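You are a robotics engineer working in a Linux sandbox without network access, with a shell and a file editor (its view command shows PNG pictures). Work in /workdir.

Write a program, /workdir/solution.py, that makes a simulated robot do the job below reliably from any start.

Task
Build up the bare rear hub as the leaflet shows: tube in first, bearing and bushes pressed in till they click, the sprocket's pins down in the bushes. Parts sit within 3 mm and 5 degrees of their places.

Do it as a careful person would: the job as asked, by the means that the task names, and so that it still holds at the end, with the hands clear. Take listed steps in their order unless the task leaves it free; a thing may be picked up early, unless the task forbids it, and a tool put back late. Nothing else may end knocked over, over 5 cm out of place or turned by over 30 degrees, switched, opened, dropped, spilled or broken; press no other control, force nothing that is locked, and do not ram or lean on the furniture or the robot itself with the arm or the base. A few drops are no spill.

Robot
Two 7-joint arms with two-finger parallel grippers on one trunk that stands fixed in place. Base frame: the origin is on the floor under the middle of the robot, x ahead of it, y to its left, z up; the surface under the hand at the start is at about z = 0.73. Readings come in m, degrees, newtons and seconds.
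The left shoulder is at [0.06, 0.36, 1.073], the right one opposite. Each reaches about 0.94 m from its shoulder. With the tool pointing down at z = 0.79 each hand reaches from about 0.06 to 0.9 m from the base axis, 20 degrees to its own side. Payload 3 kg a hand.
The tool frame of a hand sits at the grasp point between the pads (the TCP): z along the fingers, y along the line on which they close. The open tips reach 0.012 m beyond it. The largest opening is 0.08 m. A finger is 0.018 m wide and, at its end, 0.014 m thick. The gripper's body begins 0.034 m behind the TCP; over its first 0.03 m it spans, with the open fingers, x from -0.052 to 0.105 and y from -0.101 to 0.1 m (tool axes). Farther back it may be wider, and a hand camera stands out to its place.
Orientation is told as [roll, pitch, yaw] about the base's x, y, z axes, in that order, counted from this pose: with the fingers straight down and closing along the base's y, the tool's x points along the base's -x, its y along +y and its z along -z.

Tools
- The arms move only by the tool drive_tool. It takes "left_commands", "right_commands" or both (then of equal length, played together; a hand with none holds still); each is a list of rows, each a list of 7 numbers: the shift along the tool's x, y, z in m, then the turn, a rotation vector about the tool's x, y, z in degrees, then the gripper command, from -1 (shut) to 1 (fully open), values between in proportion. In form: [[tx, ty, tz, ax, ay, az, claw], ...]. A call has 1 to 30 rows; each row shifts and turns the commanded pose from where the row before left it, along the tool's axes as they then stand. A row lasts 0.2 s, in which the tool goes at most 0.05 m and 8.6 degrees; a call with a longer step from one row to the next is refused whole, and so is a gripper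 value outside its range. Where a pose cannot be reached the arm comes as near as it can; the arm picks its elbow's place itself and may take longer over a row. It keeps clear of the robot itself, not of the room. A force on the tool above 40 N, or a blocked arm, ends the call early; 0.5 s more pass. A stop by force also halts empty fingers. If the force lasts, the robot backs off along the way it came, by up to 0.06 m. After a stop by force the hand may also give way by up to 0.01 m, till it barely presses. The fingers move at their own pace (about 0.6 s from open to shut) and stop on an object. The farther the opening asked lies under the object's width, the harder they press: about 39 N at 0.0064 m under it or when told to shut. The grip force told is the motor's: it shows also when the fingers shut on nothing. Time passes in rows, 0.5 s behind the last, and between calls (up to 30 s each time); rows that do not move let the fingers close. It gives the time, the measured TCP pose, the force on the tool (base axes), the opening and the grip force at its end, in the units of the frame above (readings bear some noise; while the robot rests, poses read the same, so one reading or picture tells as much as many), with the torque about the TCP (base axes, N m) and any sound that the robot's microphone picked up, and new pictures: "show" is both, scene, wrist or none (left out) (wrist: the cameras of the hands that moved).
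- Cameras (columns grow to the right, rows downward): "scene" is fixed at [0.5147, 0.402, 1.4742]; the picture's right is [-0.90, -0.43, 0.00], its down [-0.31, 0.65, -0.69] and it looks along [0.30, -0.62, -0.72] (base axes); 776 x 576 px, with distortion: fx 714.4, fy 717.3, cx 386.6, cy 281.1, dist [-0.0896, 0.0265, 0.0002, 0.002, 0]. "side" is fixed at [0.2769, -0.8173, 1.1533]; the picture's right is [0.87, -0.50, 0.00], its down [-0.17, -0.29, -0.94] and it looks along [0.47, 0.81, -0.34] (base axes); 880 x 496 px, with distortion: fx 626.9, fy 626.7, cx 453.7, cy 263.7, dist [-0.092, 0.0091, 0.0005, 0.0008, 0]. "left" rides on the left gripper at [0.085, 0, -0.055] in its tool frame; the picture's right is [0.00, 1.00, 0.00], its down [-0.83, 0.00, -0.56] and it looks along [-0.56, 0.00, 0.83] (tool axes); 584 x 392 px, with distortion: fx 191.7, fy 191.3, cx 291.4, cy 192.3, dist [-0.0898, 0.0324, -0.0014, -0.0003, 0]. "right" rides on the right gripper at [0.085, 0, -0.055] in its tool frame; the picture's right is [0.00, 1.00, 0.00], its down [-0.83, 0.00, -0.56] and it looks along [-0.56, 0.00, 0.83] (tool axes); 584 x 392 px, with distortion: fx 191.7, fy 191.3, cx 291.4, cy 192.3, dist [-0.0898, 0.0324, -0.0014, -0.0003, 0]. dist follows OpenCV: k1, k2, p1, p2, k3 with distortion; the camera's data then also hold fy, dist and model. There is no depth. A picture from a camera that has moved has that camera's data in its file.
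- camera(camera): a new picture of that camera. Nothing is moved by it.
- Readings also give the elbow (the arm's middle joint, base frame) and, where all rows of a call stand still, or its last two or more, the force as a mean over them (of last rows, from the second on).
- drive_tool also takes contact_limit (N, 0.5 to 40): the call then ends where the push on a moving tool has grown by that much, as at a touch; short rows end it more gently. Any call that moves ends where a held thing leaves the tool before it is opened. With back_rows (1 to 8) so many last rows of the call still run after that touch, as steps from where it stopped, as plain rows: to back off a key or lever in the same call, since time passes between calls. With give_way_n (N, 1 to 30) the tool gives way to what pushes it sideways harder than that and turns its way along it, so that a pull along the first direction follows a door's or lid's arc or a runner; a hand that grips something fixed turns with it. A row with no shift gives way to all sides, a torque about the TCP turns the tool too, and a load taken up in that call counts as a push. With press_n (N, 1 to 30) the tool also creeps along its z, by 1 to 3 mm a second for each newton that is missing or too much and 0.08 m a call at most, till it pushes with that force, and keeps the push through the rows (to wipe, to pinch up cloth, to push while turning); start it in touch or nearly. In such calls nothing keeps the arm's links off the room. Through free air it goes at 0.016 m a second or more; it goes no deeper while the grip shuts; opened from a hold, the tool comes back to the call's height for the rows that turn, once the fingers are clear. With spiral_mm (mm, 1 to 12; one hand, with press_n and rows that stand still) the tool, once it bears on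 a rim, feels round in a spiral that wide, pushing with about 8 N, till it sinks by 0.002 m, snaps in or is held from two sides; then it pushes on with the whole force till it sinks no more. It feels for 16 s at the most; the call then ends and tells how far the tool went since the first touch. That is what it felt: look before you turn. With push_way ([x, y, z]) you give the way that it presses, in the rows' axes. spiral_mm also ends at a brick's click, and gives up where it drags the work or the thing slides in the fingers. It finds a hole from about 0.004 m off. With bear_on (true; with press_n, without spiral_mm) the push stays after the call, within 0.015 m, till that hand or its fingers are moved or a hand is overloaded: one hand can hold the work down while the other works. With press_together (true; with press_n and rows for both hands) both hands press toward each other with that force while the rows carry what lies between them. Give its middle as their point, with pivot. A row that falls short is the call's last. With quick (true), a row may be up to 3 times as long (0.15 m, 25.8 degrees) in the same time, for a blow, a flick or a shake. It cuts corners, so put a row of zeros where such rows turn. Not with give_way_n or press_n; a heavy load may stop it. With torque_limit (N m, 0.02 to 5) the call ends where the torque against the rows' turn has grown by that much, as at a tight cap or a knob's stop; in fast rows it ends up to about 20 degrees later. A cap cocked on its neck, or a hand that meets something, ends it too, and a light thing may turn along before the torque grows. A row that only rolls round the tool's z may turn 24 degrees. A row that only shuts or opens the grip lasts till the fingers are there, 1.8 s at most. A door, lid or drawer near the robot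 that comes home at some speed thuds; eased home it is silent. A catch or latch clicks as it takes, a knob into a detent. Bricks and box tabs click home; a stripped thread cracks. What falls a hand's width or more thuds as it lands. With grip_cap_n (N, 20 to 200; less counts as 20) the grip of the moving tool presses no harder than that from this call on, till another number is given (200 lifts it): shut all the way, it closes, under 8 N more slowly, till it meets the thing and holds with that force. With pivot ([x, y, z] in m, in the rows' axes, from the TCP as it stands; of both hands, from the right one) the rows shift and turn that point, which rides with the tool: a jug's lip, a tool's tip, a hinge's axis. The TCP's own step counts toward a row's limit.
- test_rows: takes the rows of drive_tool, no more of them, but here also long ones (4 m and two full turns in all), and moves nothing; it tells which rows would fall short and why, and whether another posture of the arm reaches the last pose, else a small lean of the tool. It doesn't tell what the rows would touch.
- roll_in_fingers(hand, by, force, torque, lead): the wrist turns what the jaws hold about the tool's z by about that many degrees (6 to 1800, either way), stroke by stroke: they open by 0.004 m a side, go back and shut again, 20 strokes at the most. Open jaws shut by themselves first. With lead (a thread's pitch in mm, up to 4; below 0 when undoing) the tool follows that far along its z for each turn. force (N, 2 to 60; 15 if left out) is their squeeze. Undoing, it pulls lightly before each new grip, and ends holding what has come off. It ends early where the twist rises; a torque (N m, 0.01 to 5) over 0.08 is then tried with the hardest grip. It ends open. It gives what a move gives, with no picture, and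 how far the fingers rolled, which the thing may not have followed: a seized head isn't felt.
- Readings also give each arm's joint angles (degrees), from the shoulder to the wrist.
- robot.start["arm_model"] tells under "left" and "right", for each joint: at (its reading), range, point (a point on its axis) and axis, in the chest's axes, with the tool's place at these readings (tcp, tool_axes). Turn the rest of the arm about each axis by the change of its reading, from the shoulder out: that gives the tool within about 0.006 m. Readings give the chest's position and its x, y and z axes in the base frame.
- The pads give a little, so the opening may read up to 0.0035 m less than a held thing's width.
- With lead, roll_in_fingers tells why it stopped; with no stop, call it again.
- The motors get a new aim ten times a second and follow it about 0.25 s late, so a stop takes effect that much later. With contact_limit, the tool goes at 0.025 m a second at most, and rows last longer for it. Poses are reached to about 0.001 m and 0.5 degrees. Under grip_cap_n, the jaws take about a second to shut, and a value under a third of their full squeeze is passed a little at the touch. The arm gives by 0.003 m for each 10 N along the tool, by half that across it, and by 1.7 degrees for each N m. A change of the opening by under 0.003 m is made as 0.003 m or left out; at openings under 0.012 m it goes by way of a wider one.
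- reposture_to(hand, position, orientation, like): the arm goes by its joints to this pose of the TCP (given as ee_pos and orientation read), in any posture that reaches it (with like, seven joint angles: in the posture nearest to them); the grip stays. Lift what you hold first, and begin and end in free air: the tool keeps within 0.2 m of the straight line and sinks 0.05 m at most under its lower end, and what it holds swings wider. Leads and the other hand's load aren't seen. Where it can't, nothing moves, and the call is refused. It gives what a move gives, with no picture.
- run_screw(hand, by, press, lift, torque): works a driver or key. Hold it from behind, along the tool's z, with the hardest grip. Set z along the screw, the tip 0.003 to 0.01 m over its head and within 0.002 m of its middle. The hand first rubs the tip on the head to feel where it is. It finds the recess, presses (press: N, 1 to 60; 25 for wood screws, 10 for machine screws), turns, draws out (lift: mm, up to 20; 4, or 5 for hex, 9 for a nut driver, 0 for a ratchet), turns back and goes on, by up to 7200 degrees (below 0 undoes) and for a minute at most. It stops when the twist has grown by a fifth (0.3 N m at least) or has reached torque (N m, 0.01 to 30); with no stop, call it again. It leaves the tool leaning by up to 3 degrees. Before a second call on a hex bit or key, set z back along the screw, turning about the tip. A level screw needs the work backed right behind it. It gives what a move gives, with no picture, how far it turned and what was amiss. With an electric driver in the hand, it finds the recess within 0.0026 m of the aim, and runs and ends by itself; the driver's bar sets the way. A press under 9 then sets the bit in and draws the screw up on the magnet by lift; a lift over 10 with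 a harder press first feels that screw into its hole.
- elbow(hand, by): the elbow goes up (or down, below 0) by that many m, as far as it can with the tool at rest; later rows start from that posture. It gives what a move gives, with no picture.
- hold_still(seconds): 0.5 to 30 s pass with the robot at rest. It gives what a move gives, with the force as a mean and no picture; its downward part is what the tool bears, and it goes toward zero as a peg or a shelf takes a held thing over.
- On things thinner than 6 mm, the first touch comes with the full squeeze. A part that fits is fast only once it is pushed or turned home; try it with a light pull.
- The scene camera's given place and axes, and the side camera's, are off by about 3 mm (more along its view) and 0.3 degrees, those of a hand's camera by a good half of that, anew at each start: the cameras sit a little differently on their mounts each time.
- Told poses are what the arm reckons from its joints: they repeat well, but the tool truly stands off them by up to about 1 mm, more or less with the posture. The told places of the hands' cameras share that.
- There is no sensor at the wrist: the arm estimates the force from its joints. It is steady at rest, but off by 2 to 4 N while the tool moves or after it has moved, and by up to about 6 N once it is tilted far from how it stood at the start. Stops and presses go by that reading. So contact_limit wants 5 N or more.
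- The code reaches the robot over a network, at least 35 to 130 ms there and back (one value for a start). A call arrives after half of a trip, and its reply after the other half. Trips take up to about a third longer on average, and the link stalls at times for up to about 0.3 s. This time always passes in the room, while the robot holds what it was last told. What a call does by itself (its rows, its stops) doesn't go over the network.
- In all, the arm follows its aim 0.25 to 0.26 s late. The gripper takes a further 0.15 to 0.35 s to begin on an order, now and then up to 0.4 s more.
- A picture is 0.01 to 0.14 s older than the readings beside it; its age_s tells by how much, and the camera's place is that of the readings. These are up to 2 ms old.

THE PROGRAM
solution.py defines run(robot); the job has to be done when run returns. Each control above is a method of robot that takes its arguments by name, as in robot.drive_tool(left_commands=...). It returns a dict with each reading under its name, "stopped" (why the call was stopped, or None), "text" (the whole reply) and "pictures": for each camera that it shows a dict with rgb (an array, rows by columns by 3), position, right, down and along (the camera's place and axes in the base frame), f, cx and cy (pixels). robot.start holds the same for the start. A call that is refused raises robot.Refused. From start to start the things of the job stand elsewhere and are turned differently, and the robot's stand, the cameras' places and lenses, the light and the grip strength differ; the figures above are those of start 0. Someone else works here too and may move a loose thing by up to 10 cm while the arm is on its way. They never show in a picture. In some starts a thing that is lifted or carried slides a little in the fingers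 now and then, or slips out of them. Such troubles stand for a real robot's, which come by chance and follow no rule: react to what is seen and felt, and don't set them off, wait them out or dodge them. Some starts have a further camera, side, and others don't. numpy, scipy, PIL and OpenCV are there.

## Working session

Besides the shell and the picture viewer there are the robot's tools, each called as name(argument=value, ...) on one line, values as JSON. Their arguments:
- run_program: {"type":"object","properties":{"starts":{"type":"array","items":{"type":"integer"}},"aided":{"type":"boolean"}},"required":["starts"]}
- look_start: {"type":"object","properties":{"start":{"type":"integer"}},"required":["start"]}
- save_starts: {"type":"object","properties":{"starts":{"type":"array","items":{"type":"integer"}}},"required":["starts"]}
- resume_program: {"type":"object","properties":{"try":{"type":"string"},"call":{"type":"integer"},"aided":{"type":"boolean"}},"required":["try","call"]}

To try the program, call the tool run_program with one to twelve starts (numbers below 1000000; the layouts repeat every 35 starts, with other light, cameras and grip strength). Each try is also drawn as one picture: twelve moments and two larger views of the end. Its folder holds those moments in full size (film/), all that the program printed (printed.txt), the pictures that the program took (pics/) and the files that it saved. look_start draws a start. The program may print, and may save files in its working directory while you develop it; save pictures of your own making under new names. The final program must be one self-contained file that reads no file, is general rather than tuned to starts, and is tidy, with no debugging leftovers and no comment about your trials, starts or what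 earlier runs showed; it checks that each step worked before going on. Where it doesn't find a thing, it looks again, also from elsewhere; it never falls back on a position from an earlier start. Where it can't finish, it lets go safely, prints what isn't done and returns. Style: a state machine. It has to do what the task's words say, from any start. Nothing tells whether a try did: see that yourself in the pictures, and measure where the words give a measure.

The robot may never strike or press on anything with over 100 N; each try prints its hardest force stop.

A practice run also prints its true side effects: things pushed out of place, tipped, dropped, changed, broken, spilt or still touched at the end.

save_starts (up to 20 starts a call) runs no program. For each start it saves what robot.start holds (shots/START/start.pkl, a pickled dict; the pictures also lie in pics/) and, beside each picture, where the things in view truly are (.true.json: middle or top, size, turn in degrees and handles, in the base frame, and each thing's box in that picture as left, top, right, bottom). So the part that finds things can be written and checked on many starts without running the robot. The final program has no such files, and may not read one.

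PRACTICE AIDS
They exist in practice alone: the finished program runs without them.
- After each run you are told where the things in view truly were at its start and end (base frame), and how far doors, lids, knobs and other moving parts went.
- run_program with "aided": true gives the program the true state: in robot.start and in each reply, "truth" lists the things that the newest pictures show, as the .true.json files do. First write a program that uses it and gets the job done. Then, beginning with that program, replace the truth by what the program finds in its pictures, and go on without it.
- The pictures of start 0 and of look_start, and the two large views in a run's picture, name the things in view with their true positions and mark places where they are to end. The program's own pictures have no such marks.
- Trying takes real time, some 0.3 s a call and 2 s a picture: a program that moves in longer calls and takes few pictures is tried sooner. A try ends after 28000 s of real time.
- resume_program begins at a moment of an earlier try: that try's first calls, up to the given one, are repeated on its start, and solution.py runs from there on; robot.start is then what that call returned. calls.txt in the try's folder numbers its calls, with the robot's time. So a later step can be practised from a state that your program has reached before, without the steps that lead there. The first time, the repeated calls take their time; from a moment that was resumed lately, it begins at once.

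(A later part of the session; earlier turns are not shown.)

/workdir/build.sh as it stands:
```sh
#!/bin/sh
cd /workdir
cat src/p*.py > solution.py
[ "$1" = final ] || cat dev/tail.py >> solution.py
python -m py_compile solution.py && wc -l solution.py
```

run_program(starts=[0,1,5,7,8,9,10,11,12,20], aided=true)

```text
start 0: the program ran to its end; ended at 683 s after 374 calls; force stops 0; side effects: none; picture: runs/011_start0/film.png
truly, at the start (base frame, m): bare rear hub middle [0.833, -0.131, 0.774], turned -86.0 degrees; black bearing spacer tube middle [0.756, 0.088, 0.751], turned 107.0 degrees; rear sprocket middle [0.682, -0.326, 0.749], turned -73.0 degrees; axle collar middle [0.628, -0.167, 0.742], turned 150.0 degrees; sealed wheel bearing middle [0.849, 0.008, 0.735], turned 8.0 degrees; rubber cush bush middle [0.694, -0.198, 0.744], turned -66.0 degrees; rubber cush bush middle [0.638, -0.076, 0.744], turned 119.0 degrees; rubber cush bush middle [0.686, -0.135, 0.744], turned 37.0 degrees; rubber cush bush middle [0.709, -0.007, 0.744], turned 23.0 degrees; collar block middle [0.825, -0.32, 0.737], turned -90.0 degrees
truly, at the end (base frame, m): bare rear hub middle [0.831, -0.131, 0.774], turned -86.0 degrees; black bearing spacer tube middle [0.832, -0.132, 0.79], turned 77.0 degrees; rear sprocket middle [0.831, -0.131, 0.801], turned 4.0 degrees; axle collar middle [0.832, -0.131, 0.825], turned -157.0 degrees; sealed wheel bearing middle [0.831, -0.131, 0.816], turned 121.0 degrees; rubber cush bush middle [0.858, -0.101, 0.784], turned 9.0 degrees; rubber cush bush middle [0.805, -0.161, 0.784], turned -16.0 degrees; rubber cush bush middle [0.801, -0.105, 0.784], turned -7.0 degrees; rubber cush bush middle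 [0.862, -0.157, 0.784], turned -7.0 degrees
Setback: the bearing slipped out of the fingers.
Setback: the bearing slipped out of the fingers.
Setback: the bearing did not go in.
The hub is built up.

start 1: the program ran to its end; ended at 559 s after 313 calls; force stops 0; side effects: none; picture: runs/011_start1/film.png
truly, at the start (base frame, m): bare rear hub middle [0.786, 0.048, 0.774], turned -92.0 degrees; black bearing spacer tube middle [0.722, 0.158, 0.751], turned 61.0 degrees; rear sprocket middle [0.631, -0.191, 0.749], turned 19.0 degrees; axle collar middle [0.617, 0.046, 0.742], turned -124.0 degrees; sealed wheel bearing middle [0.797, 0.228, 0.735], turned 83.0 degrees; rubber cush bush middle [0.576, -0.02, 0.744], turned 2.0 degrees; rubber cush bush middle [0.621, 0.159, 0.744], turned -159.0 degrees; rubber cush bush middle [0.681, -0.018, 0.744], turned -83.0 degrees; rubber cush bush middle [0.664, 0.26, 0.744], turned 3.0 degrees; collar block middle [0.775, -0.17, 0.737], turned -90.0 degrees; blue plastic tray middle [0.76, 0.545, 0.745], turned -90.0 degrees; rear hub leaflet middle [0.976, 0.011, 0.863], turned -90.0 degrees
truly, at the end (base frame, m): bare rear hub middle [0.785, 0.048, 0.774], turned -91.0 degrees; black bearing spacer tube middle [0.786, 0.048, 0.79], turned 47.0 degrees; rear sprocket middle [0.785, 0.049, 0.801], turned -1.0 degrees; axle collar middle [0.785, 0.048, 0.825], turned -154.0 degrees; sealed wheel bearing middle [0.785, 0.048, 0.816], turned 98.0 degrees; rubber cush bush middle [0.756, 0.021, 0.784], turned 48.0 degrees; rubber cush bush middle [0.813, 0.019, 0.784], turned 128.0 degrees; rubber cush bush middle [0.814, 0.076, 0.784], turned -23.0 degrees; rubber cush bush middle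 [0.758, 0.077, 0.784], turned 122.0 degrees
Setback: the bush is not where it was.
Setback: the hub is not where it was.
The hub is built up.

start 5: the program ran to its end; ended at 791 s after 358 calls; force stops 0; side effects: none; picture: runs/011_start5/film.png
truly, at the start (base frame, m): bare rear hub middle [0.78, -0.05, 0.774], turned -90.0 degrees; black bearing spacer tube middle [0.85, 0.06, 0.751], turned 153.0 degrees; rear sprocket middle [0.628, -0.22, 0.749], turned -73.0 degrees; axle collar middle [0.773, -0.3, 0.742], turned 41.0 degrees; sealed wheel bearing middle [0.621, -0.085, 0.735], turned -33.0 degrees; rubber cush bush middle [0.619, -0.019, 0.744], turned 28.0 degrees; rubber cush bush middle [0.752, 0.121, 0.744], turned 94.0 degrees; rubber cush bush middle [0.688, 0.129, 0.744], turned -38.0 degrees; rubber cush bush middle [0.843, 0.153, 0.744], turned -95.0 degrees; collar block middle [0.775, -0.22, 0.737], turned -90.0 degrees
truly, at the end (base frame, m): bare rear hub middle [0.75, -0.076, 0.774], turned -107.0 degrees; black bearing spacer tube middle [0.75, -0.075, 0.79], turned 105.0 degrees; rear sprocket middle [0.642, -0.043, 0.762], turned -14.0 degrees; axle collar middle [0.773, -0.3, 0.742], turned 41.0 degrees; sealed wheel bearing middle [0.75, -0.076, 0.816], turned -103.0 degrees; rubber cush bush middle [0.769, -0.111, 0.784], turned -16.0 degrees; rubber cush bush middle [0.731, -0.04, 0.784], turned 32.0 degrees; rubber cush bush middle [0.715, -0.095, 0.784], turned 103.0 degrees; rubber cush bush middle [0.785, -0.057, 0.784], turned -94.0 degrees; collar block middle [0.775, -0.22, 0.737], turned -90.0 degrees; rear hub leaflet middle [0.984, -0.05, 0.863], turned -90.0 degrees; blue plastic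 tray middle [0.76, 0.495, 0.745], turned -90.0 degrees
Setback: the tube is out of reach.
Setback: the bush did not go in.
Setback: the hub is not where it was.
Setback: the hub is not where it was.
Setback: the bush did not go in.
Setback: the sprocket slipped out of the fingers.
Not done: sprocket, collar

start 7: the program ran to its end; ended at 512 s after 288 calls; force stops 0; side effects: none; picture: runs/011_start7/film.png
truly, at the start (base frame, m): bare rear hub middle [0.776, 0.018, 0.774], turned -95.0 degrees; black bearing spacer tube middle [0.875, 0.269, 0.751], turned 79.0 degrees; rear sprocket middle [0.618, -0.229, 0.749], turned 133.0 degrees; axle collar middle [0.842, -0.258, 0.742], turned 88.0 degrees; sealed wheel bearing middle [0.665, 0.176, 0.735], turned 76.0 degrees; rubber cush bush middle [0.563, 0.204, 0.744], turned -32.0 degrees; rubber cush bush middle [0.65, 0.053, 0.744], turned -138.0 degrees; rubber cush bush middle [0.633, -0.054, 0.744], turned 130.0 degrees; rubber cush bush middle [0.742, 0.213, 0.744], turned 127.0 degrees; collar block middle [0.775, -0.17, 0.737], turned -90.0 degrees; blue plastic tray middle [0.76, 0.545, 0.745], turned -90.0 degrees
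truly, at the end (base frame, m): bare rear hub middle [0.777, 0.022, 0.774], turned -100.0 degrees; black bearing spacer tube middle [0.777, 0.023, 0.79], turned 57.0 degrees; rear sprocket middle [0.777, 0.022, 0.801], turned 170.0 degrees; axle collar middle [0.777, 0.023, 0.825], turned 118.0 degrees; sealed wheel bearing middle [0.777, 0.022, 0.816], turned 12.0 degrees; rubber cush bush middle [0.8, -0.01, 0.784], turned -166.0 degrees; rubber cush bush middle [0.744, 0.0, 0.784], turned 96.0 degrees; rubber cush bush middle [0.81, 0.045, 0.784], turned -171.0 degrees; rubber cush bush middle [0.754, 0.055, 0.784], turned -103.0 degrees
The hub is built up.

start 8: the program ran to its end; ended at 142 s after 68 calls; force stops 0; side effects: none; picture: runs/011_start8/film.png
truly, at the start (base frame, m): bare rear hub middle [0.832, -0.177, 0.774], turned -85.0 degrees; black bearing spacer tube middle [0.776, -0.017, 0.751], turned 104.0 degrees; rear sprocket middle [0.706, -0.354, 0.749], turned -93.0 degrees; axle collar middle [0.693, -0.211, 0.742], turned -70.0 degrees; sealed wheel bearing middle [0.847, -0.003, 0.735], turned 105.0 degrees; rubber cush bush middle [0.623, 0.01, 0.744], turned -26.0 degrees; rubber cush bush middle [0.677, -0.089, 0.744], turned 11.0 degrees; rubber cush bush middle [0.82, 0.052, 0.744], turned 81.0 degrees; rubber cush bush middle [0.623, -0.046, 0.744], turned -13.0 degrees; blue plastic tray middle [0.81, 0.395, 0.745], turned -90.0 degrees; collar block middle [0.825, -0.32, 0.737], turned -90.0 degrees
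truly, at the end (base frame, m): bare rear hub middle [0.832, -0.177, 0.774], turned -85.0 degrees; black bearing spacer tube middle [0.832, -0.178, 0.79], turned 90.0 degrees; rear sprocket middle [0.706, -0.354, 0.749], turned -93.0 degrees; axle collar middle [0.693, -0.211, 0.742], turned -70.0 degrees; sealed wheel bearing middle [0.881, 0.046, 0.735], turned 105.0 degrees; rubber cush bush middle [0.623, 0.01, 0.744], turned -26.0 degrees; rubber cush bush middle [0.677, -0.089, 0.744], turned 11.0 degrees; rubber cush bush middle [0.82, 0.052, 0.744], turned 81.0 degrees; rubber cush bush middle [0.623, -0.046, 0.744], turned -13.0 degrees
Setback: the bearing is not where it was.
CRASH       ^^^^^^^^^^^^^^^^^^^^^^^^^^^^^^^^^^^^^^^^^^^^^^^^^^^^^^^^^^^^^^^^^^^^^^^^^^^^^^^^^^^^^^^^^^^^^^^^^^^^^^
        for view, (points, uv, normals, found) in zip(views, edges)])
        ^^^^^^^^^^^^^^^^^^^^^^^^^^^^^^^^^^^^^^^^^^^^^^^^^^^^^^^^^^^^^
ValueError: need at least one array to concatenate

start 9: the program ran to its end; ended at 733 s after 349 calls; force stops 0; side effects: rh collar is still touched; picture: runs/011_start9/film.png
truly, at the start (base frame, m): bare rear hub middle [0.789, -0.18, 0.774], turned -83.0 degrees; black bearing spacer tube middle [0.809, -0.057, 0.751], turned 97.0 degrees; rear sprocket middle [0.613, -0.169, 0.749], turned 83.0 degrees; axle collar middle [0.711, -0.381, 0.742], turned 152.0 degrees; sealed wheel bearing middle [0.592, 0.005, 0.735], turned -59.0 degrees; rubber cush bush middle [0.76, 0.014, 0.744], turned -51.0 degrees; rubber cush bush middle [0.744, 0.073, 0.744], turned 7.0 degrees; rubber cush bush middle [0.652, -0.059, 0.744], turned -172.0 degrees; rubber cush bush middle [0.877, 0.128, 0.744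], turned 158.0 degrees; blue plastic tray middle [0.76, 0.395, 0.745], turned -90.0 degrees; collar block middle [0.755, -0.341, 0.737], turned -107.0 degrees
truly, at the end (base frame, m): bare rear hub middle [0.786, -0.184, 0.774], turned -85.0 degrees; black bearing spacer tube middle [0.786, -0.184, 0.79], turned 64.0 degrees; rear sprocket middle [0.786, -0.185, 0.801], turned -176.0 degrees; axle collar middle [0.785, -0.184, 0.865], turned -165.0 degrees; sealed wheel bearing middle [0.786, -0.184, 0.816], turned -31.0 degrees; rubber cush bush middle [0.76, -0.215, 0.784], turned 158.0 degrees; rubber cush bush middle [0.812, -0.154, 0.784], turned -9.0 degrees; rubber cush bush middle [0.816, -0.21, 0.784], turned 159.0 degrees; rubber cush bush middle [0.755, -0.158, 0.784], turned 129.0 degrees; rear hub leaflet middle [0.984, -0.15, 0.863], turned -90.0 degrees; collar block middle [0.755, -0.341, 0.737], turned -107.0 degrees; blue plastic tray middle [0.76, 0.395, 0.745], turned -90.0 degrees
Setback: the bush is not where it was.
Setback: the collar is out of reach.
Setback: the collar is not in sight.
Setback: the collar is out of reach.
Setback: the collar is out of reach.
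Setback: the collar did not go in.
Not done: collar

start 10: the program ran to its end; ended at 489 s after 284 calls; force stops 0; side effects: none; picture: runs/011_start10/film.png
truly, at the start (base frame, m): bare rear hub middle [0.791, -0.084, 0.774], turned -87.0 degrees; black bearing spacer tube middle [0.638, 0.178, 0.751], turned -178.0 degrees; rear sprocket middle [0.632, -0.27, 0.749], turned -154.0 degrees; axle collar middle [0.664, -0.05, 0.742], turned -94.0 degrees; sealed wheel bearing middle [0.836, 0.146, 0.735], turned -48.0 degrees; rubber cush bush middle [0.781, 0.209, 0.744], turned -111.0 degrees; rubber cush bush middle [0.678, 0.012, 0.744], turned 121.0 degrees; rubber cush bush middle [0.796, 0.073, 0.744], turned 171.0 degrees; rubber cush bush middle [0.71, 0.081, 0.744], turned 5.0 degrees; blue plastic tray middle [0.76, 0.495, 0.745], turned -90.0 degrees; collar block middle [0.775, -0.22, 0.737], turned -90.0 degrees
truly, at the end (base frame, m): bare rear hub middle [0.788, -0.085, 0.774], turned -87.0 degrees; black bearing spacer tube middle [0.789, -0.085, 0.79], turned 152.0 degrees; rear sprocket middle [0.789, -0.085, 0.801], turned -87.0 degrees; axle collar middle [0.788, -0.085, 0.825], turned -77.0 degrees; sealed wheel bearing middle [0.788, -0.085, 0.816], turned -92.0 degrees; rubber cush bush middle [0.759, -0.058, 0.784], turned -155.0 degrees; rubber cush bush middle [0.762, -0.115, 0.784], turned -14.0 degrees; rubber cush bush middle [0.815, -0.055, 0.784], turned 155.0 degrees; rubber cush bush middle [0.818, -0.112, 0.784], turned -26.0 degrees; blue plastic tray middle [0.76, 0.495, 0.745], turned -90.0 degrees
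The hub is built up.

start 11: the program ran to its end; ended at 286 s after 107 calls; force stops 0; side effects: none; picture: runs/011_start11/film.png
truly, at the start (base frame, m): bare rear hub middle [0.788, -0.082, 0.774], turned -94.0 degrees; black bearing spacer tube middle [0.794, 0.224, 0.751], turned 36.0 degrees; rear sprocket middle [0.598, -0.161, 0.749], turned -61.0 degrees; axle collar middle [0.623, -0.01, 0.742], turned -164.0 degrees; sealed wheel bearing middle [0.675, 0.134, 0.735], turned -111.0 degrees; rubber cush bush middle [0.798, 0.054, 0.744], turned 8.0 degrees; rubber cush bush middle [0.685, 0.046, 0.744], turned -144.0 degrees; rubber cush bush middle [0.58, 0.17, 0.744], turned 12.0 degrees; rubber cush bush middle [0.671, 0.218, 0.744], turned -121.0 degrees; collar block middle [0.775, -0.22, 0.737], turned -90.0 degrees
truly, at the end (base frame, m): bare rear hub middle [0.788, -0.082, 0.774], turned -94.0 degrees; black bearing spacer tube middle [0.788, -0.082, 0.79], turned -24.0 degrees; rear sprocket middle [0.598, -0.161, 0.749], turned -61.0 degrees; axle collar middle [0.623, -0.01, 0.742], turned -164.0 degrees; sealed wheel bearing middle [0.675, 0.134, 0.735], turned -111.0 degrees; rubber cush bush middle [0.798, 0.054, 0.744], turned 8.0 degrees; rubber cush bush middle [0.685, 0.046, 0.744], turned -144.0 degrees; rubber cush bush middle [0.58, 0.17, 0.744], turned 12.0 degrees; rubber cush bush middle [0.671, 0.218, 0.744], turned -121.0 degrees; blue plastic tray middle [0.76, 0.495, 0.745], turned -90.0 degrees
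Setback: the tube is not in its seat.
Setback: the tube is not in sight.
Setback: the tube is not in sight.
Setback: the tube is not where it was.
Setback: the tube is not in sight.
Setback: the tube is not in sight.
Not done: tube, bearing, bush, bush, bush, bush, sprocket, collar

start 12: the program ran to its end; ended at 670 s after 339 calls; force stops 0; side effects: rh sprocket is still touched; picture: runs/011_start12/film.png
truly, at the start (base frame, m): bare rear hub middle [0.817, -0.037, 0.774], turned -93.0 degrees; black bearing spacer tube middle [0.691, -0.04, 0.751], turned -163.0 degrees; rear sprocket middle [0.695, -0.21, 0.749], turned 95.0 degrees; axle collar middle [0.683, -0.083, 0.742], turned -85.0 degrees; sealed wheel bearing middle [0.688, 0.226, 0.735], turned -177.0 degrees; rubber cush bush middle [0.677, 0.027, 0.744], turned -80.0 degrees; rubber cush bush middle [0.765, 0.09, 0.744], turned -163.0 degrees; rubber cush bush middle [0.794, 0.187, 0.744], turned 127.0 degrees; rubber cush bush middle [0.609, 0.071, 0.744], turned 60.0 degrees; blue plastic tray middle [0.81, 0.495, 0.745], turned -90.0 degrees
truly, at the end (base frame, m): bare rear hub middle [0.818, -0.038, 0.774], turned -97.0 degrees; black bearing spacer tube middle [0.818, -0.039, 0.79], turned -135.0 degrees; rear sprocket middle [0.818, -0.037, 0.829], turned 174.0 degrees; axle collar middle [0.683, -0.083, 0.742], turned -85.0 degrees; sealed wheel bearing middle [0.818, -0.038, 0.816], turned 135.0 degrees; rubber cush bush middle [0.787, -0.063, 0.784], turned -83.0 degrees; rubber cush bush middle [0.849, -0.013, 0.784], turned -133.0 degrees; rubber cush bush middle [0.793, -0.007, 0.784], turned 93.0 degrees; rubber cush bush middle [0.843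, -0.069, 0.784], turned 46.0 degrees; rear hub leaflet middle [1.009, -0.093, 0.863], turned -90.0 degrees; collar block middle [0.825, -0.22, 0.737], turned -90.0 degrees
Setback: the hub is not where it was.
Setback: the hub is not where it was.
Setback: the hub is not where it was.
Setback: the hub is not where it was.
Setback: the hub is not where it was.
Setback: the hub is not where it was.
Not done: sprocket, collar

start 20: the program ran to its end; ended at 558 s after 309 calls; force stops 0; side effects: none; picture: runs/011_start20/film.png
truly, at the start (base frame, m): bare rear hub middle [0.691, 0.091, 0.774], turned 31.0 degrees; black bearing spacer tube middle [0.729, 0.226, 0.751], turned -131.0 degrees; rear sprocket middle [0.517, -0.002, 0.749], turned -130.0 degrees; axle collar middle [0.667, -0.151, 0.742], turned -45.0 degrees; sealed wheel bearing middle [0.631, -0.045, 0.735], turned -135.0 degrees; rubber cush bush middle [0.733, -0.047, 0.744], turned 11.0 degrees; rubber cush bush middle [0.828, 0.238, 0.744], turned -123.0 degrees; rubber cush bush middle [0.858, 0.07, 0.744], turned 52.0 degrees; rubber cush bush middle [0.839, 0.008, 0.744], turned 120.0 degrees; collar block middle [0.605, -0.138, 0.737], turned -135.0 degrees; rear hub leaflet middle [0.872, -0.165, 0.863], turned -135.0 degrees
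truly, at the end (base frame, m): bare rear hub middle [0.691, 0.089, 0.774], turned 29.0 degrees; black bearing spacer tube middle [0.691, 0.089, 0.79], turned 177.0 degrees; rear sprocket middle [0.691, 0.089, 0.801], turned -151.0 degrees; axle collar middle [0.691, 0.089, 0.825], turned -57.0 degrees; sealed wheel bearing middle [0.691, 0.089, 0.816], turned -165.0 degrees; rubber cush bush middle [0.729, 0.078, 0.784], turned 27.0 degrees; rubber cush bush middle [0.702, 0.128, 0.784], turned 133.0 degrees; rubber cush bush middle [0.68, 0.051, 0.784], turned -37.0 degrees; rubber cush bush middle [0.652, 0.1, 0.784], turned -45.0 degrees; collar block middle [0.605, -0.138, 0.737], turned -135.0 degrees
Setback: the collar slipped out of the fingers.
The hub is built up.
```

```bash
cd /workdir && ls && wc -l src/* dev/* && cat build.sh && cat src/p1_base.py
```

```text
__pycache__
build.sh
dev
pics
runs
shots
solution.py
src
start0
     117 src/p1_base.py
     189 src/p2_shapes.py
     250 src/p3_vision.py
     112 src/p4_arm.py
     205 src/p5_plan.py
     436 src/p6_job.py
       0 dev/__pycache__
      36 dev/cam0.py
      13 dev/col.py
      12 dev/col2.py
       3 dev/dg.sh
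       6 dev/ed.py
      42 dev/geo1.py
      26 dev/geo2.py
    6254 dev/leaf.png
    7391 dev/leaf2.png
       6 dev/lg.py
      85 dev/lib0.py
   22586 dev/m1.png
       1 dev/m22.npy
      11 dev/mont.py
       2 dev/pp.sh
      10 dev/summ.py
     403 dev/summ.txt
      13 dev/summ2.py
      22 dev/survey_run.py
    6194 dev/t.png
       6 dev/t1.py
    6374 dev/t2.png
      21 dev/t2.py
       8 dev/t3.py
      12 dev/t4.py
       3 dev/t5.py
      24 dev/t_fine.py
      12 dev/t_ik.py
      19 dev/t_m.py
      13 dev/t_off.py
      32 dev/t_plan.py
      17 dev/t_plan2.py
       8 dev/t_plan3.py
      10 dev/t_survey.py
      82 dev/tail.py
      15 dev/tile.py
      83 dev/vis.py
   51164 totalwc: dev/__pycache__: Is a directory
```

```bash
cd /workdir && cat src/p2*.py src/p3*.py
```

```text
def shifted(x=0.0, y=0.0, z=0.0, R=np.eye(3)):
    return Frame(np.array([x, y, z]) * MM, R)


def nudge(motion):
    """The frame reached by a shift (m) and a rotation vector (rad)."""
    return Frame(motion[:3], cv2.Rodrigues(motion[3:])[0])


# Inks tell how brightness and warmth of colour change from inside a contour to outside it.
DARK, LIGHT, WARM, PALE = np.array([1.0, 0.0]), np.array([-1.0, 0.0]), np.array([0.0, -0.8]), np.array([-0.4, -0.8])
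SEAL = np.array([0.7, -0.4])


class Prism:
    """A convex solid, given in mm. Without height it is only a mark on the face that looks along its z."""

    def __init__(self, corners, low, high, ink=None, place=shifted(), spacing=2.5):
        self.recipe = corners, low, high, ink, place, spacing
        self.ink, self.solid = ink, high > low
        lower, upper = (place.to_world(np.c_[corners, np.full(len(corners), z)] * MM) for z in (low, high))
        self.corners, self.axis = np.r_[lower, upper], place.R[:, 2]
        self.middle = self.corners.mean(0)
        sides = np.cross(np.roll(lower, -1, 0) - lower, self.axis)
        self.normals = np.r_[sides / np.linalg.norm(sides, axis=1, keepdims=True), [-self.axis, self.axis]]
        self.offsets = (self.normals * np.r_[lower, lower[:1], upper[:1]]).sum(1)
        n, samples = len(corners), []
        for k in range(n):
            edges = [(upper[k - 1], upper[k], (k - 1) % n, n + 1), (lower[k - 1], lower[k], (k - 1) % n, n),
                     (lower[k], upper[k], (k - 1) % n, k)]
            for a, b, *faces in edges if self.solid else edges[:1]:
                count = max(1, round(norm(b - a) / (spacing * MM)))
                samples += [(a + (b - a) * (j + 0.5) / count, (b - a) / norm(b - a), faces) for j in range(count)]
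        self.points, self.tangents, self.faces = (np.array(column) for column in zip(*samples))

    def placed(self, frame):
        corners, low, high, ink, place, spacing = self.recipe
        return Prism(corners, low, high, ink, frame @ place, spacing)

    def outline(self, eye):
        """Which edge points lie on the silhouette."""
        facing = self.normals @ eye > self.offsets
        if self.solid:
            return facing[self.faces[:, 0]] != facing[self.faces[:, 1]]
        return np.full(len(self.points), facing[-1])

    def span(self, origins, directions, margin=0.0):
        """Where lines enter and leave the solid, grown by a margin."""
        room, rate = self.offsets + margin - origins @ self.normals.T, directions @ self.normals.T
        t = room / np.where(abs(rate) < 1e-12, 1e-12, rate)
        return np.where(rate <= -1e-12, t, -np.inf).max(-1), np.where(rate > -1e-12, t, np.inf).min(-1)

    def hides(self, points, eye, margin):
        enter, leave = self.span(points, eye - points, margin)
        return np.maximum(enter, 0) < np.minimum(leave, 1)


def cylinder(radius, low, high, ink=None, x=0.0, y=0.0, R=np.eye(3)):
    count = 4 * round(4 + radius / 6)
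    corners = np.array([heading(360 * k / count)[:2] for k in range(count)]) * radius / math.cos(math.pi / count)
    return Prism(corners, low, high, ink, shifted(x, y, 0, R), max(2.5, radius / 6))


def circle(radius, z, ink, x=0.0, y=0.0):
    """A mark on an upper face, or at height 0 on the underside."""
    return cylinder(radius, z, z, ink, x, y, np.eye(3) if z else turn("x", 180))


def box(xs, ys, zs, ink=None, place=shifted(), spacing=5.0):
    return Prism(np.array([(xs[i], ys[j]) for i, j in ((0, 0), (1, 0), (1, 1), (0, 1))]), *zs, ink, place, spacing)


class Thing(namedtuple("Thing", "kind frame shape")):
    """An object at its place. Its origin is the middle of its underside."""

    @property
    def axis(self):
        return self.frame.R[:, 2]

    @property
    def middle(self):
        return self.frame.p + self.axis * self.kind.height / 2

    @property
    def corners(self):
        return self.frame.to_world(np.concatenate([prism.corners for prism in self.shape]))

    def at(self, frame):
        return self._replace(frame=frame)

    def moved(self, by):
        return self.at(Frame(self.frame.p + by, self.frame.R))

    def set_on(self, level):
        return self.moved((level - self.corners[:, 2].min()) * UP)

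    def hides(self, points, eye, margin=1.0 * MM):
        points, eye = self.frame.to_local(points), self.frame.to_local(eye)
        return np.any([prism.hides(points, eye, margin) for prism in self.shape if prism.solid], axis=0)

    def contours(self, eye):
        """Points, tangents, outward directions and inks of the contours that the eye sees, in the thing's axes."""
        eye, found = self.frame.to_local(eye), []
        for prism in self.shape:
            if prism.ink is not None:
                shown = prism.outline(eye)
                points = prism.points[shown]
                found.append(np.c_[points, prism.tangents[shown], points - prism.middle,
                                   np.tile(prism.ink, (len(points), 1))])
        found = np.concatenate(found)
        for prism in self.shape:
            if prism.solid:
                found = found[~prism.hides(found[:, :3], eye, -0.2 * MM)]
        return np.split(found, [3, 6, 9], axis=1)


class Kind:
    """A sort of object: its shape, its size and the ways it can rest on a level surface."""

    def __init__(self, name, radius, height, shape, turns=(0,), rolls=(), flips=False):
        self.name, self.radius, self.height, self.shape = name, radius * MM, height * MM, shape
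        self.turned = len(turns) > 1
        self.rests = [shifted(R=turn("z", yaw)) for yaw in turns]
        self.rests += [shifted(z=height, R=turn("x", 180))] * flips
        self.rests += [shifted(z=radius, R=turn("z", yaw) @ turn("y", 90)) @ shifted(z=-height / 2) for yaw in rolls]

    def at(self, frame):
        return Thing(self, frame, self.shape)


TABLE = 0.73
BOLT_CIRCLE = [40 * heading(90 * k)[:2] for k in range(4)]
QUARTER = range(0, 90, 10)
HUB = Kind("hub", 74, 88, [
    cylinder(74, 8, 11, PALE), cylinder(74.1, 47, 49.5, PALE), cylinder(64, 0, 60.4), cylinder(21, 60, 87.4),
    circle(16.45, 87.4, DARK), *(circle(11.9, 60.4, DARK, *spot) for spot in BOLT_CIRCLE)], QUARTER)
BOLT_HEAD = np.array([7.5 * heading(45 + 60 * k)[:2] for k in range(6)])
SPROCKET = Kind("sprocket", 67, 38, [
    cylinder(50, 16, 22), cylinder(67, 22, 28), cylinder(27.5, 28, 38), circle(27.5, 38, LIGHT), circle(21.6, 38, DARK),
    *(prism for spot in BOLT_CIRCLE for prism in (
        cylinder(4.6, 0, 16, None, *spot), cylinder(6.5, 28, 33.2, None, *spot),
        Prism(BOLT_HEAD, 33.2, 33.2, LIGHT, shifted(*spot))))], range(0, 180, 10))
TUBE = Kind("tube", 8.5, 42, [cylinder(8.1, 0, 42, DARK), circle(6.1, 42, DARK), circle(6.1, 0, DARK)],
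            rolls=range(0, 180, 15))
BEARING = Kind("bearing", 16, 10, [
    cylinder(16, 0, 10), circle(16.15, 10, PALE), circle(13.2, 10, SEAL), circle(9.05, 10, -SEAL), circle(5.8, 10, DARK)])
BUSH = Kind("bush", 12, 28, [
    cylinder(11.85, 0.9, 27.4, DARK), *(circle(r, z, ink) for r, ink in ((7.25, LIGHT), (5.05, DARK)) for z in (0, 28))],
    rolls=range(0, 180, 15))
COLLAR = Kind("collar", 12, 24, [
    cylinder(5.8, 0, 8, WARM), cylinder(12, 8, 24, WARM), circle(3.5, 24, DARK), circle(3.5, 0, DARK)],
    rolls=range(0, 360, 20), flips=True)
BLOCK = Kind("block", 35, 14, [box((-25, 25), (-25, 25), (0, 14), WARM), circle(6.5, 14, DARK)], QUARTER)
LEAFLET = Kind("leaflet", 210, 265, [
    box((0, 300), (-210, 210), (-2, 0), PALE, shifted(R=turn("y", -62)), 12), box((100, 195), (-210, 210), (0, 150))],
    range(-8, 9, 2))


def hand_shape(gap):
    """Fingers and palm in the tool frame."""
    half, shape = gap / 2 / MM, [box((-20, 20), (-100, 100), (-45, -34)), box((-26, 26), (-100, 100), (-110, -45))]
    for side in (turn("z", 0), turn("z", 180)):
        shape += [box((-9, 9), (half, half + 15), (-8, 12), None, shifted(R=side), 4),
                  box((-9.5, 9.5), (half + 3, half + 21), (-16, -8), None, shifted(R=side)),
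                  box((-10, 10), (half + 6, half + 29), (-34, -16), None, shifted(R=side))]
    return shape


HAND_BACK = [box((72, 110), (-14, 14), (-86, -49)), box((30, 80), (-8, 8), (-100, -72)),
             box((-53, -26), (-16, 16), (-85, -47)), box((-48, 48), (-48, 48), (-270, -110), spacing=20)]


class Grip(namedtuple("Grip", "width level reversible")):
    """How a part is taken: its width, the fingertips' height over its underside, and whether its ends are alike."""


GRIPS = {TUBE: Grip(17 * MM, 24 * MM, True), BEARING: Grip(32 * MM, 5 * MM, True), BUSH: Grip(24 * MM, 13 * MM, True),
         SPROCKET: Grip(56 * MM, 29.5 * MM, False), COLLAR: Grip(24 * MM, 11.5 * MM, False)}


class Seat(namedtuple("Seat", "kind place depth pressed")):
    """Where a part belongs in the hub's axes, how far below the opening that is, and whether it has to click."""


SEATS = [Seat(TUBE, shifted(z=39), 42 * MM, False), Seat(BEARING, shifted(z=81), 7 * MM, True),
         *(Seat(BUSH, shifted(*spot, 40), 21 * MM, True) for spot in BOLT_CIRCLE),
         Seat(SPROCKET, shifted(z=52), 16 * MM, False), Seat(COLLAR, shifted(z=83), 8 * MM, False)]


CAMERA_MOUNT = shifted(85, 0, -55, turn("y", -34.2) @ turn("z", 90))


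class View:
    """One picture from a hand's camera, with the hand and its load as they stood in it."""

    def __init__(self, picture, mount_error, gap, height_error=0.0):
        axes = np.array([picture["right"], picture["down"], picture["along"]]).T
        told = Frame(np.array(picture["position"]) - height_error * UP, Rotation.from_matrix(axes).as_matrix())
        self.frame, self.tool = told @ mount_error, told @ CAMERA_MOUNT.inverse()
        self.blockers = [Thing(None, self.tool, hand_shape(gap))]
        self.focal = np.array([picture["f"], picture.get("fy", picture["f"])])
        self.centre = np.array([picture["cx"], picture["cy"]])
        self.distortion = picture.get("dist", np.zeros(5))
        self.size = np.array(picture["rgb"].shape[1::-1])
        rgb = cv2.GaussianBlur(picture["rgb"].astype(np.float32), (0, 0), 0.8) + 8
        hue = np.log(rgb[..., 0] / rgb[..., 2])
        blueness = float(np.percentile(hue, 88)) - hue
        rgb /= np.median(rgb[blueness >= min(0.24, np.percentile(blueness, 98))], axis=0)
        tones = np.dstack([rgb.mean(2), rgb[..., 0] - rgb[..., 2]])
        filled = np.maximum((0.3 - blueness) / 0.12, (0.75 - tones[..., 0]) / 0.15)
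        self.classes = np.clip(np.dstack([filled, 2 * tones[..., 0] - 2]), 0, 1)
        self.slopes = np.dstack([cv2.Sobel(tones, -1, *order, scale=1 / 8) for order in ((1, 0), (0, 1))])

    def turned_by(self, slip):
        view = copy.copy(self)
        view.frame = self.frame @ slip
        return view

    def pixels(self, local):
        xy = local[..., :2] / np.maximum(local[..., 2:], 1e-3)
        r2 = np.minimum((xy ** 2).sum(-1, keepdims=True), 9)
        k1, k2, p1, p2, k3 = self.distortion
        gain = 1 + r2 * (k1 + r2 * (k2 + r2 * k3)) + 2 * (p2 * xy[..., :1] + p1 * xy[..., 1:])
        return (xy * gain + r2 * (p2, p1)) * self.focal + self.centre

    def project(self, points):
        return self.pixels(self.frame.to_local(points))

    def sees(self, points, others=()):
        uv = self.project(points)
        seen = ((uv > 2) & (uv < self.size - 3)).all(1)
        for other in (*self.blockers, *others):
            seen[seen] = ~other.hides(points[seen], self.frame.p)
        return seen

    def contours(self, thing, others=()):
        """A thing's visible contour points in its own axes, with their pixels, picture normals and inks."""
        contours = thing.contours(self.frame.p)
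        seen = self.sees(thing.frame.to_world(contours[0]), others)
        points, tangents, outward, inks = (column[seen] for column in contours)
        uv, along, out = (self.project(thing.frame.to_world(points + 1e-3 * way)) for way in (0, tangents, outward))
        normals = (along - uv)[:, ::-1] * (1, -1)
        normals *= np.sign((normals * (out - uv)).sum(1, keepdims=True))
        return points, uv, normals / (np.linalg.norm(normals, axis=1, keepdims=True) + 1e-12), inks

    def response(self, uv, normals, inks, quality=cv2.INTER_LINEAR):
        """How strongly the picture shows each expected edge at several pixels per contour point."""
        slopes = cv2.remap(self.slopes, uv.astype(np.float32), None, quality)
        weights = (normals[:, :, None] * inks[:, None, :]).reshape(-1, 4, 1).astype(np.float32)
        return (slopes @ weights)[..., 0]

    def edges(self, thing, reach, others=()):
        """Contour points with the edges found within `reach` pixels of them."""
        points, uv, normals, inks = self.contours(thing, others)
        if not len(points):
            return points, uv, normals, np.zeros(0, bool)
        steps = np.arange(-reach - 0.25, reach + 0.3, 0.25)
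        profile = self.response(uv[:, None] + normals[:, None] * steps[:, None], normals, inks, cv2.INTER_CUBIC)
        before, here, after = profile[:, :-2], profile[:, 1:-1], profile[:, 2:]
        peaks = here * ((here > before) & (here >= after)) * np.exp(-0.5 * (steps[1:-1] / reach) ** 2)
        best = np.arange(len(uv)), peaks.argmax(1)
        bend = np.maximum(2 * here[best] - before[best] - after[best], 1e-6)
        distance = steps[1:-1][best[1]] + 0.125 * np.clip((after[best] - before[best]) / bend, -1, 1)
        return points, uv + normals * distance[:, None], normals, peaks[best] > 0.025


Match = namedtuple("Match", "thing quality mount")


def slack(shift, tilt=0.0, yaw=0.0):
    """How far a pose may be off along and about three axes, from mm and degrees."""
    return np.r_[np.multiply(shift, MM) * np.ones(3), np.radians(np.r_[np.multiply(tilt, np.ones(2)), yaw])]


def resting(thing, height=1.0):
    """The slack of a thing that rests on a level surface."""
    return slack((20, 20, height), 0, 20 if thing.kind.turned or abs(thing.axis[2]) < 0.5 else 0)


def fit(thing, views, freedom, others=(), axes=np.eye(3), mount=np.zeros(6), reaches=(3, 2, 1.5, 1.2)):
    """Moves a thing, and if given slack the camera on its mount, till its contours lie on the pictures' edges."""
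    pivot, scale = Frame(thing.middle, axes), np.r_[freedom, mount]
    free, state = np.eye(12)[scale > 0], np.zeros(12)

    def placed(x):
        return pivot @ nudge(x[:6] * freedom) @ pivot.inverse() @ thing.frame

    def misses(x):
        frame, slip = placed(x), nudge(x[6:] * mount)
        return np.concatenate([
            ((view.pixels(((view.frame @ slip).inverse() @ frame).to_world(points)) - uv) * normals).sum(1)[found]
            for view, (points, uv, normals, found) in zip(views, edges)])

    for reach in reaches:
        slip = nudge(state[6:] * mount)
        edges = [view.turned_by(slip).edges(thing.at(placed(state)), reach, others) for view in views]
        miss = misses(state)
        J = np.array([misses(state + 0.01 * unit) - miss for unit in free]).T / 0.01
        step = np.zeros(len(free))
        for _ in range(4):
            weighted = J.T / (1 + ((miss + J @ step) / (0.4 * reach)) ** 2)
            step = -np.linalg.solve(weighted @ J + 2 * np.eye(len(free)), weighted @ miss + 2 * free @ state)
        state += step @ free
    expected = sum(len(found) for *_, found in edges)
    quality = np.exp(-misses(state) ** 2).sum() / (expected + 8)
    return Match(thing.at(placed(state)), float(quality), nudge(state[6:] * mount))


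def scan(thing, views, radius, step, others=()):
    """Shifts a thing over a level grid. Gives the best agreement with the pictures and the thing at that place."""
    line = np.arange(-radius, radius + step / 2, step)
    offsets = np.stack(np.meshgrid(line, line), -1).reshape(-1, 2)
    total, count = np.zeros(len(offsets)), 8
    for view in views:
        points, uv, normals, inks = view.contours(thing, others)
        if len(points):
            world = thing.frame.to_world(points)
            rates = np.stack([(view.project(world + MM * way) - uv) / MM for way in np.eye(3)[:2]], 1)
            total += np.tanh(view.response(uv[:, None] + offsets @ rates, normals, inks) / 0.1).sum(0)
            count += len(points)
    best = total.argmax()
    return total[best] / count, thing.moved(np.r_[offsets[best], 0])


def recognise(things, views, radius, others=(), height=2.0):
    """The best match among several guesses of what is at a place, and how it rests."""
    scores = [scan(thing, views, radius, max(2 * MM, radius / 10), others) for thing in things]
    ranks = {}
    for _, thing in sorted(scores, key=lambda score: -score[0]):
        ranks.setdefault((thing.kind, round(thing.axis[2])), []).append(thing)
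    matches = [fit(thing, views, resting(thing, height), others)
               for rank in ranks.values() for thing in rank[:3 if len(ranks) == 1 else 1]]
    return max(matches, key=lambda match: match.quality)


def guesses(kinds, spot, yaw=0.0):
    return [kind.at(Frame(spot, turn("z", yaw)) @ rest) for kind in kinds for rest in kind.rests]


class Grid:
    """A grid over the working area, seen from above."""

    def __init__(self, step):
        self.step, self.low = step, np.array([0.3, -0.65])
        self.cells = np.stack(np.meshgrid(np.arange(0.3, 1.15, step), np.arange(-0.65, 0.65, step), indexing="ij"), -1)

    def index(self, points):
        cells = np.clip(np.rint((points[..., :2] - self.low) / self.step), 0, np.array(self.cells.shape[:2]) - 1)
        return tuple(np.moveaxis(cells.astype(int), -1, 0))

    def classes(self, views, z):
        """How far the views agree that a cell at this height is not blue table, and that it is bright."""
        points, total = np.dstack([self.cells, np.full(self.cells.shape[:2], z)]), 0
        for view in views:
            uv = view.project(points).astype(np.float32)
            seen = ((uv > 0) & (uv < view.size * (1, 0.85))).all(-1, keepdims=True)
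            total = total + seen * np.dstack([cv2.remap(view.classes, uv, None, cv2.INTER_LINEAR), seen])
        return np.moveaxis((total[..., :2] + (1e-6, 0)) / (total[..., 2:] + 1e-6), -1, 0)

    def mean(self, layer, region, size):
        """The mean of a layer over a region round every cell."""
        line = np.arange(-round(size / self.step), round(size / self.step) + 1) * self.step
        kernel = region(*np.meshgrid(line, line, indexing="ij")).astype(float)
        return cv2.filter2D(layer, -1, kernel / kernel.sum())

    def blobs(self, filled, inner, outer):
        """High where a filled disc stands out from a mostly empty ring."""
        disc = self.mean(filled, lambda x, y: np.hypot(x, y) <= inner, inner)
        ring = self.mean(filled, lambda x, y: abs(np.hypot(x, y) - outer) <= 5 * MM, outer + 5 * MM)
        return disc - ring

    def peaks(self, score, least, apart, z=TABLE):
        score, spots = score.copy(), []
        while score.max() > least and len(spots) < 40:
            spot = self.cells[np.unravel_index(score.argmax(), score.shape)]
            score[np.linalg.norm(self.cells - spot, axis=-1) < apart] = least
            spots.append(np.r_[spot, z])
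        return spots


def find_leaflet(views):
    """The leaflet's foot is a bright strip with bare table before it and beyond its ends."""
    grid, scores, yaws = Grid(5 * MM), [], range(-84, 85, 6)
    filled, bright = grid.classes(views, TABLE)
    for yaw in yaws:
        def strip(layer, across, along, c=heading(yaw)[0], s=heading(yaw)[1]):
            return grid.mean(layer, lambda x, y: (across[0] < x * c + y * s) & (x * c + y * s < across[1])
                             & (along[0] <= abs(y * c - x * s)) & (abs(y * c - x * s) < along[1]), 0.27)
        scores.append(strip(filled * (1 + bright) / 2, (0, 0.05), (0, 0.21)) - strip(filled, (-0.025, 0), (0, 0.21))
                      - 0.7 * strip(filled, (-0.01, 0.015), (0.225, 0.26)))
    scores = np.array(scores)
    matches = [recognise(guesses([LEAFLET], spot, yaws[scores.argmax(0)[grid.index(spot)]]), views, 30 * MM)
               for spot in grid.peaks(scores.max(0), max(0.1, scores.max() - 0.15), 0.1)[:3]]
    return max(matches, key=lambda match: match.quality, default=None)


def find_large(kind, views, others=()):
    grid = Grid(4 * MM)
    filled = grid.classes(views, TABLE + 0.6 * kind.height)[0]
    spots = grid.peaks(grid.blobs(filled, 0.75 * kind.radius, kind.radius + 15 * MM), 0.15, kind.radius)
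    matches = [recognise(guesses([kind], spot), views, 0.4 * kind.radius, others) for spot in spots[:8]
               if not any(covers(other, spot) for other in others)]
    return max(matches, key=lambda match: match.quality, default=None)


def covers(thing, spot):
    return bool(thing.hides(np.array([spot]), spot + UP)[0])


def find_table(views, hub):
    """The table's top as a mask of a fine grid: the hull of the blue surface round the hub."""
    grid = Grid(2 * MM)
    blue = (grid.classes(views, TABLE)[0] < 0.4).astype(np.uint8)
    labels = cv2.connectedComponents(cv2.morphologyEx(blue, cv2.MORPH_OPEN, np.ones((7, 7))))[1]
    near = labels[(np.linalg.norm(grid.cells - hub.frame.p[:2], axis=-1) < 0.17) & (labels > 0)]
    table = np.zeros_like(blue)
    if len(near):
        cv2.fillConvexPoly(table, cv2.convexHull(cv2.findNonZero((labels == np.bincount(near).argmax()) * blue)), 1)
    return table


def find_small(kinds, views, table, others=()):
    grid, matches = Grid(2 * MM), []
    filled = grid.classes(views, TABLE + 10 * MM)[0] * cv2.dilate(table, np.ones((3, 3)))
    for spot in grid.peaks(grid.blobs(filled, 10 * MM, 28 * MM) * cv2.erode(table, np.ones((7, 7))), 0.15, 22 * MM):
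        if not any(covers(other, spot) for other in others):
            near = sorted(views, key=lambda view: norm(view.frame.p - spot))[:4]
            matches.append(recognise(guesses(kinds, spot), near, 12 * MM, others))
    return sorted(matches, key=lambda match: -match.quality)


def find_bare_spots(views, table):
    """Places with plenty of bare table round them, the handiest for both arms first."""
    grid = Grid(2 * MM)
    room = cv2.distanceTransform((grid.classes(views, TABLE)[0] < 0.5) * table, cv2.DIST_L2, 5) * grid.step
    score = np.minimum(room, 0.08) - 0.15 * np.linalg.norm(grid.cells - (0.64, 0.0), axis=-1)
    return grid.peaks(np.where(room > 0.035, score, -1), -0.5, 0.04)
```

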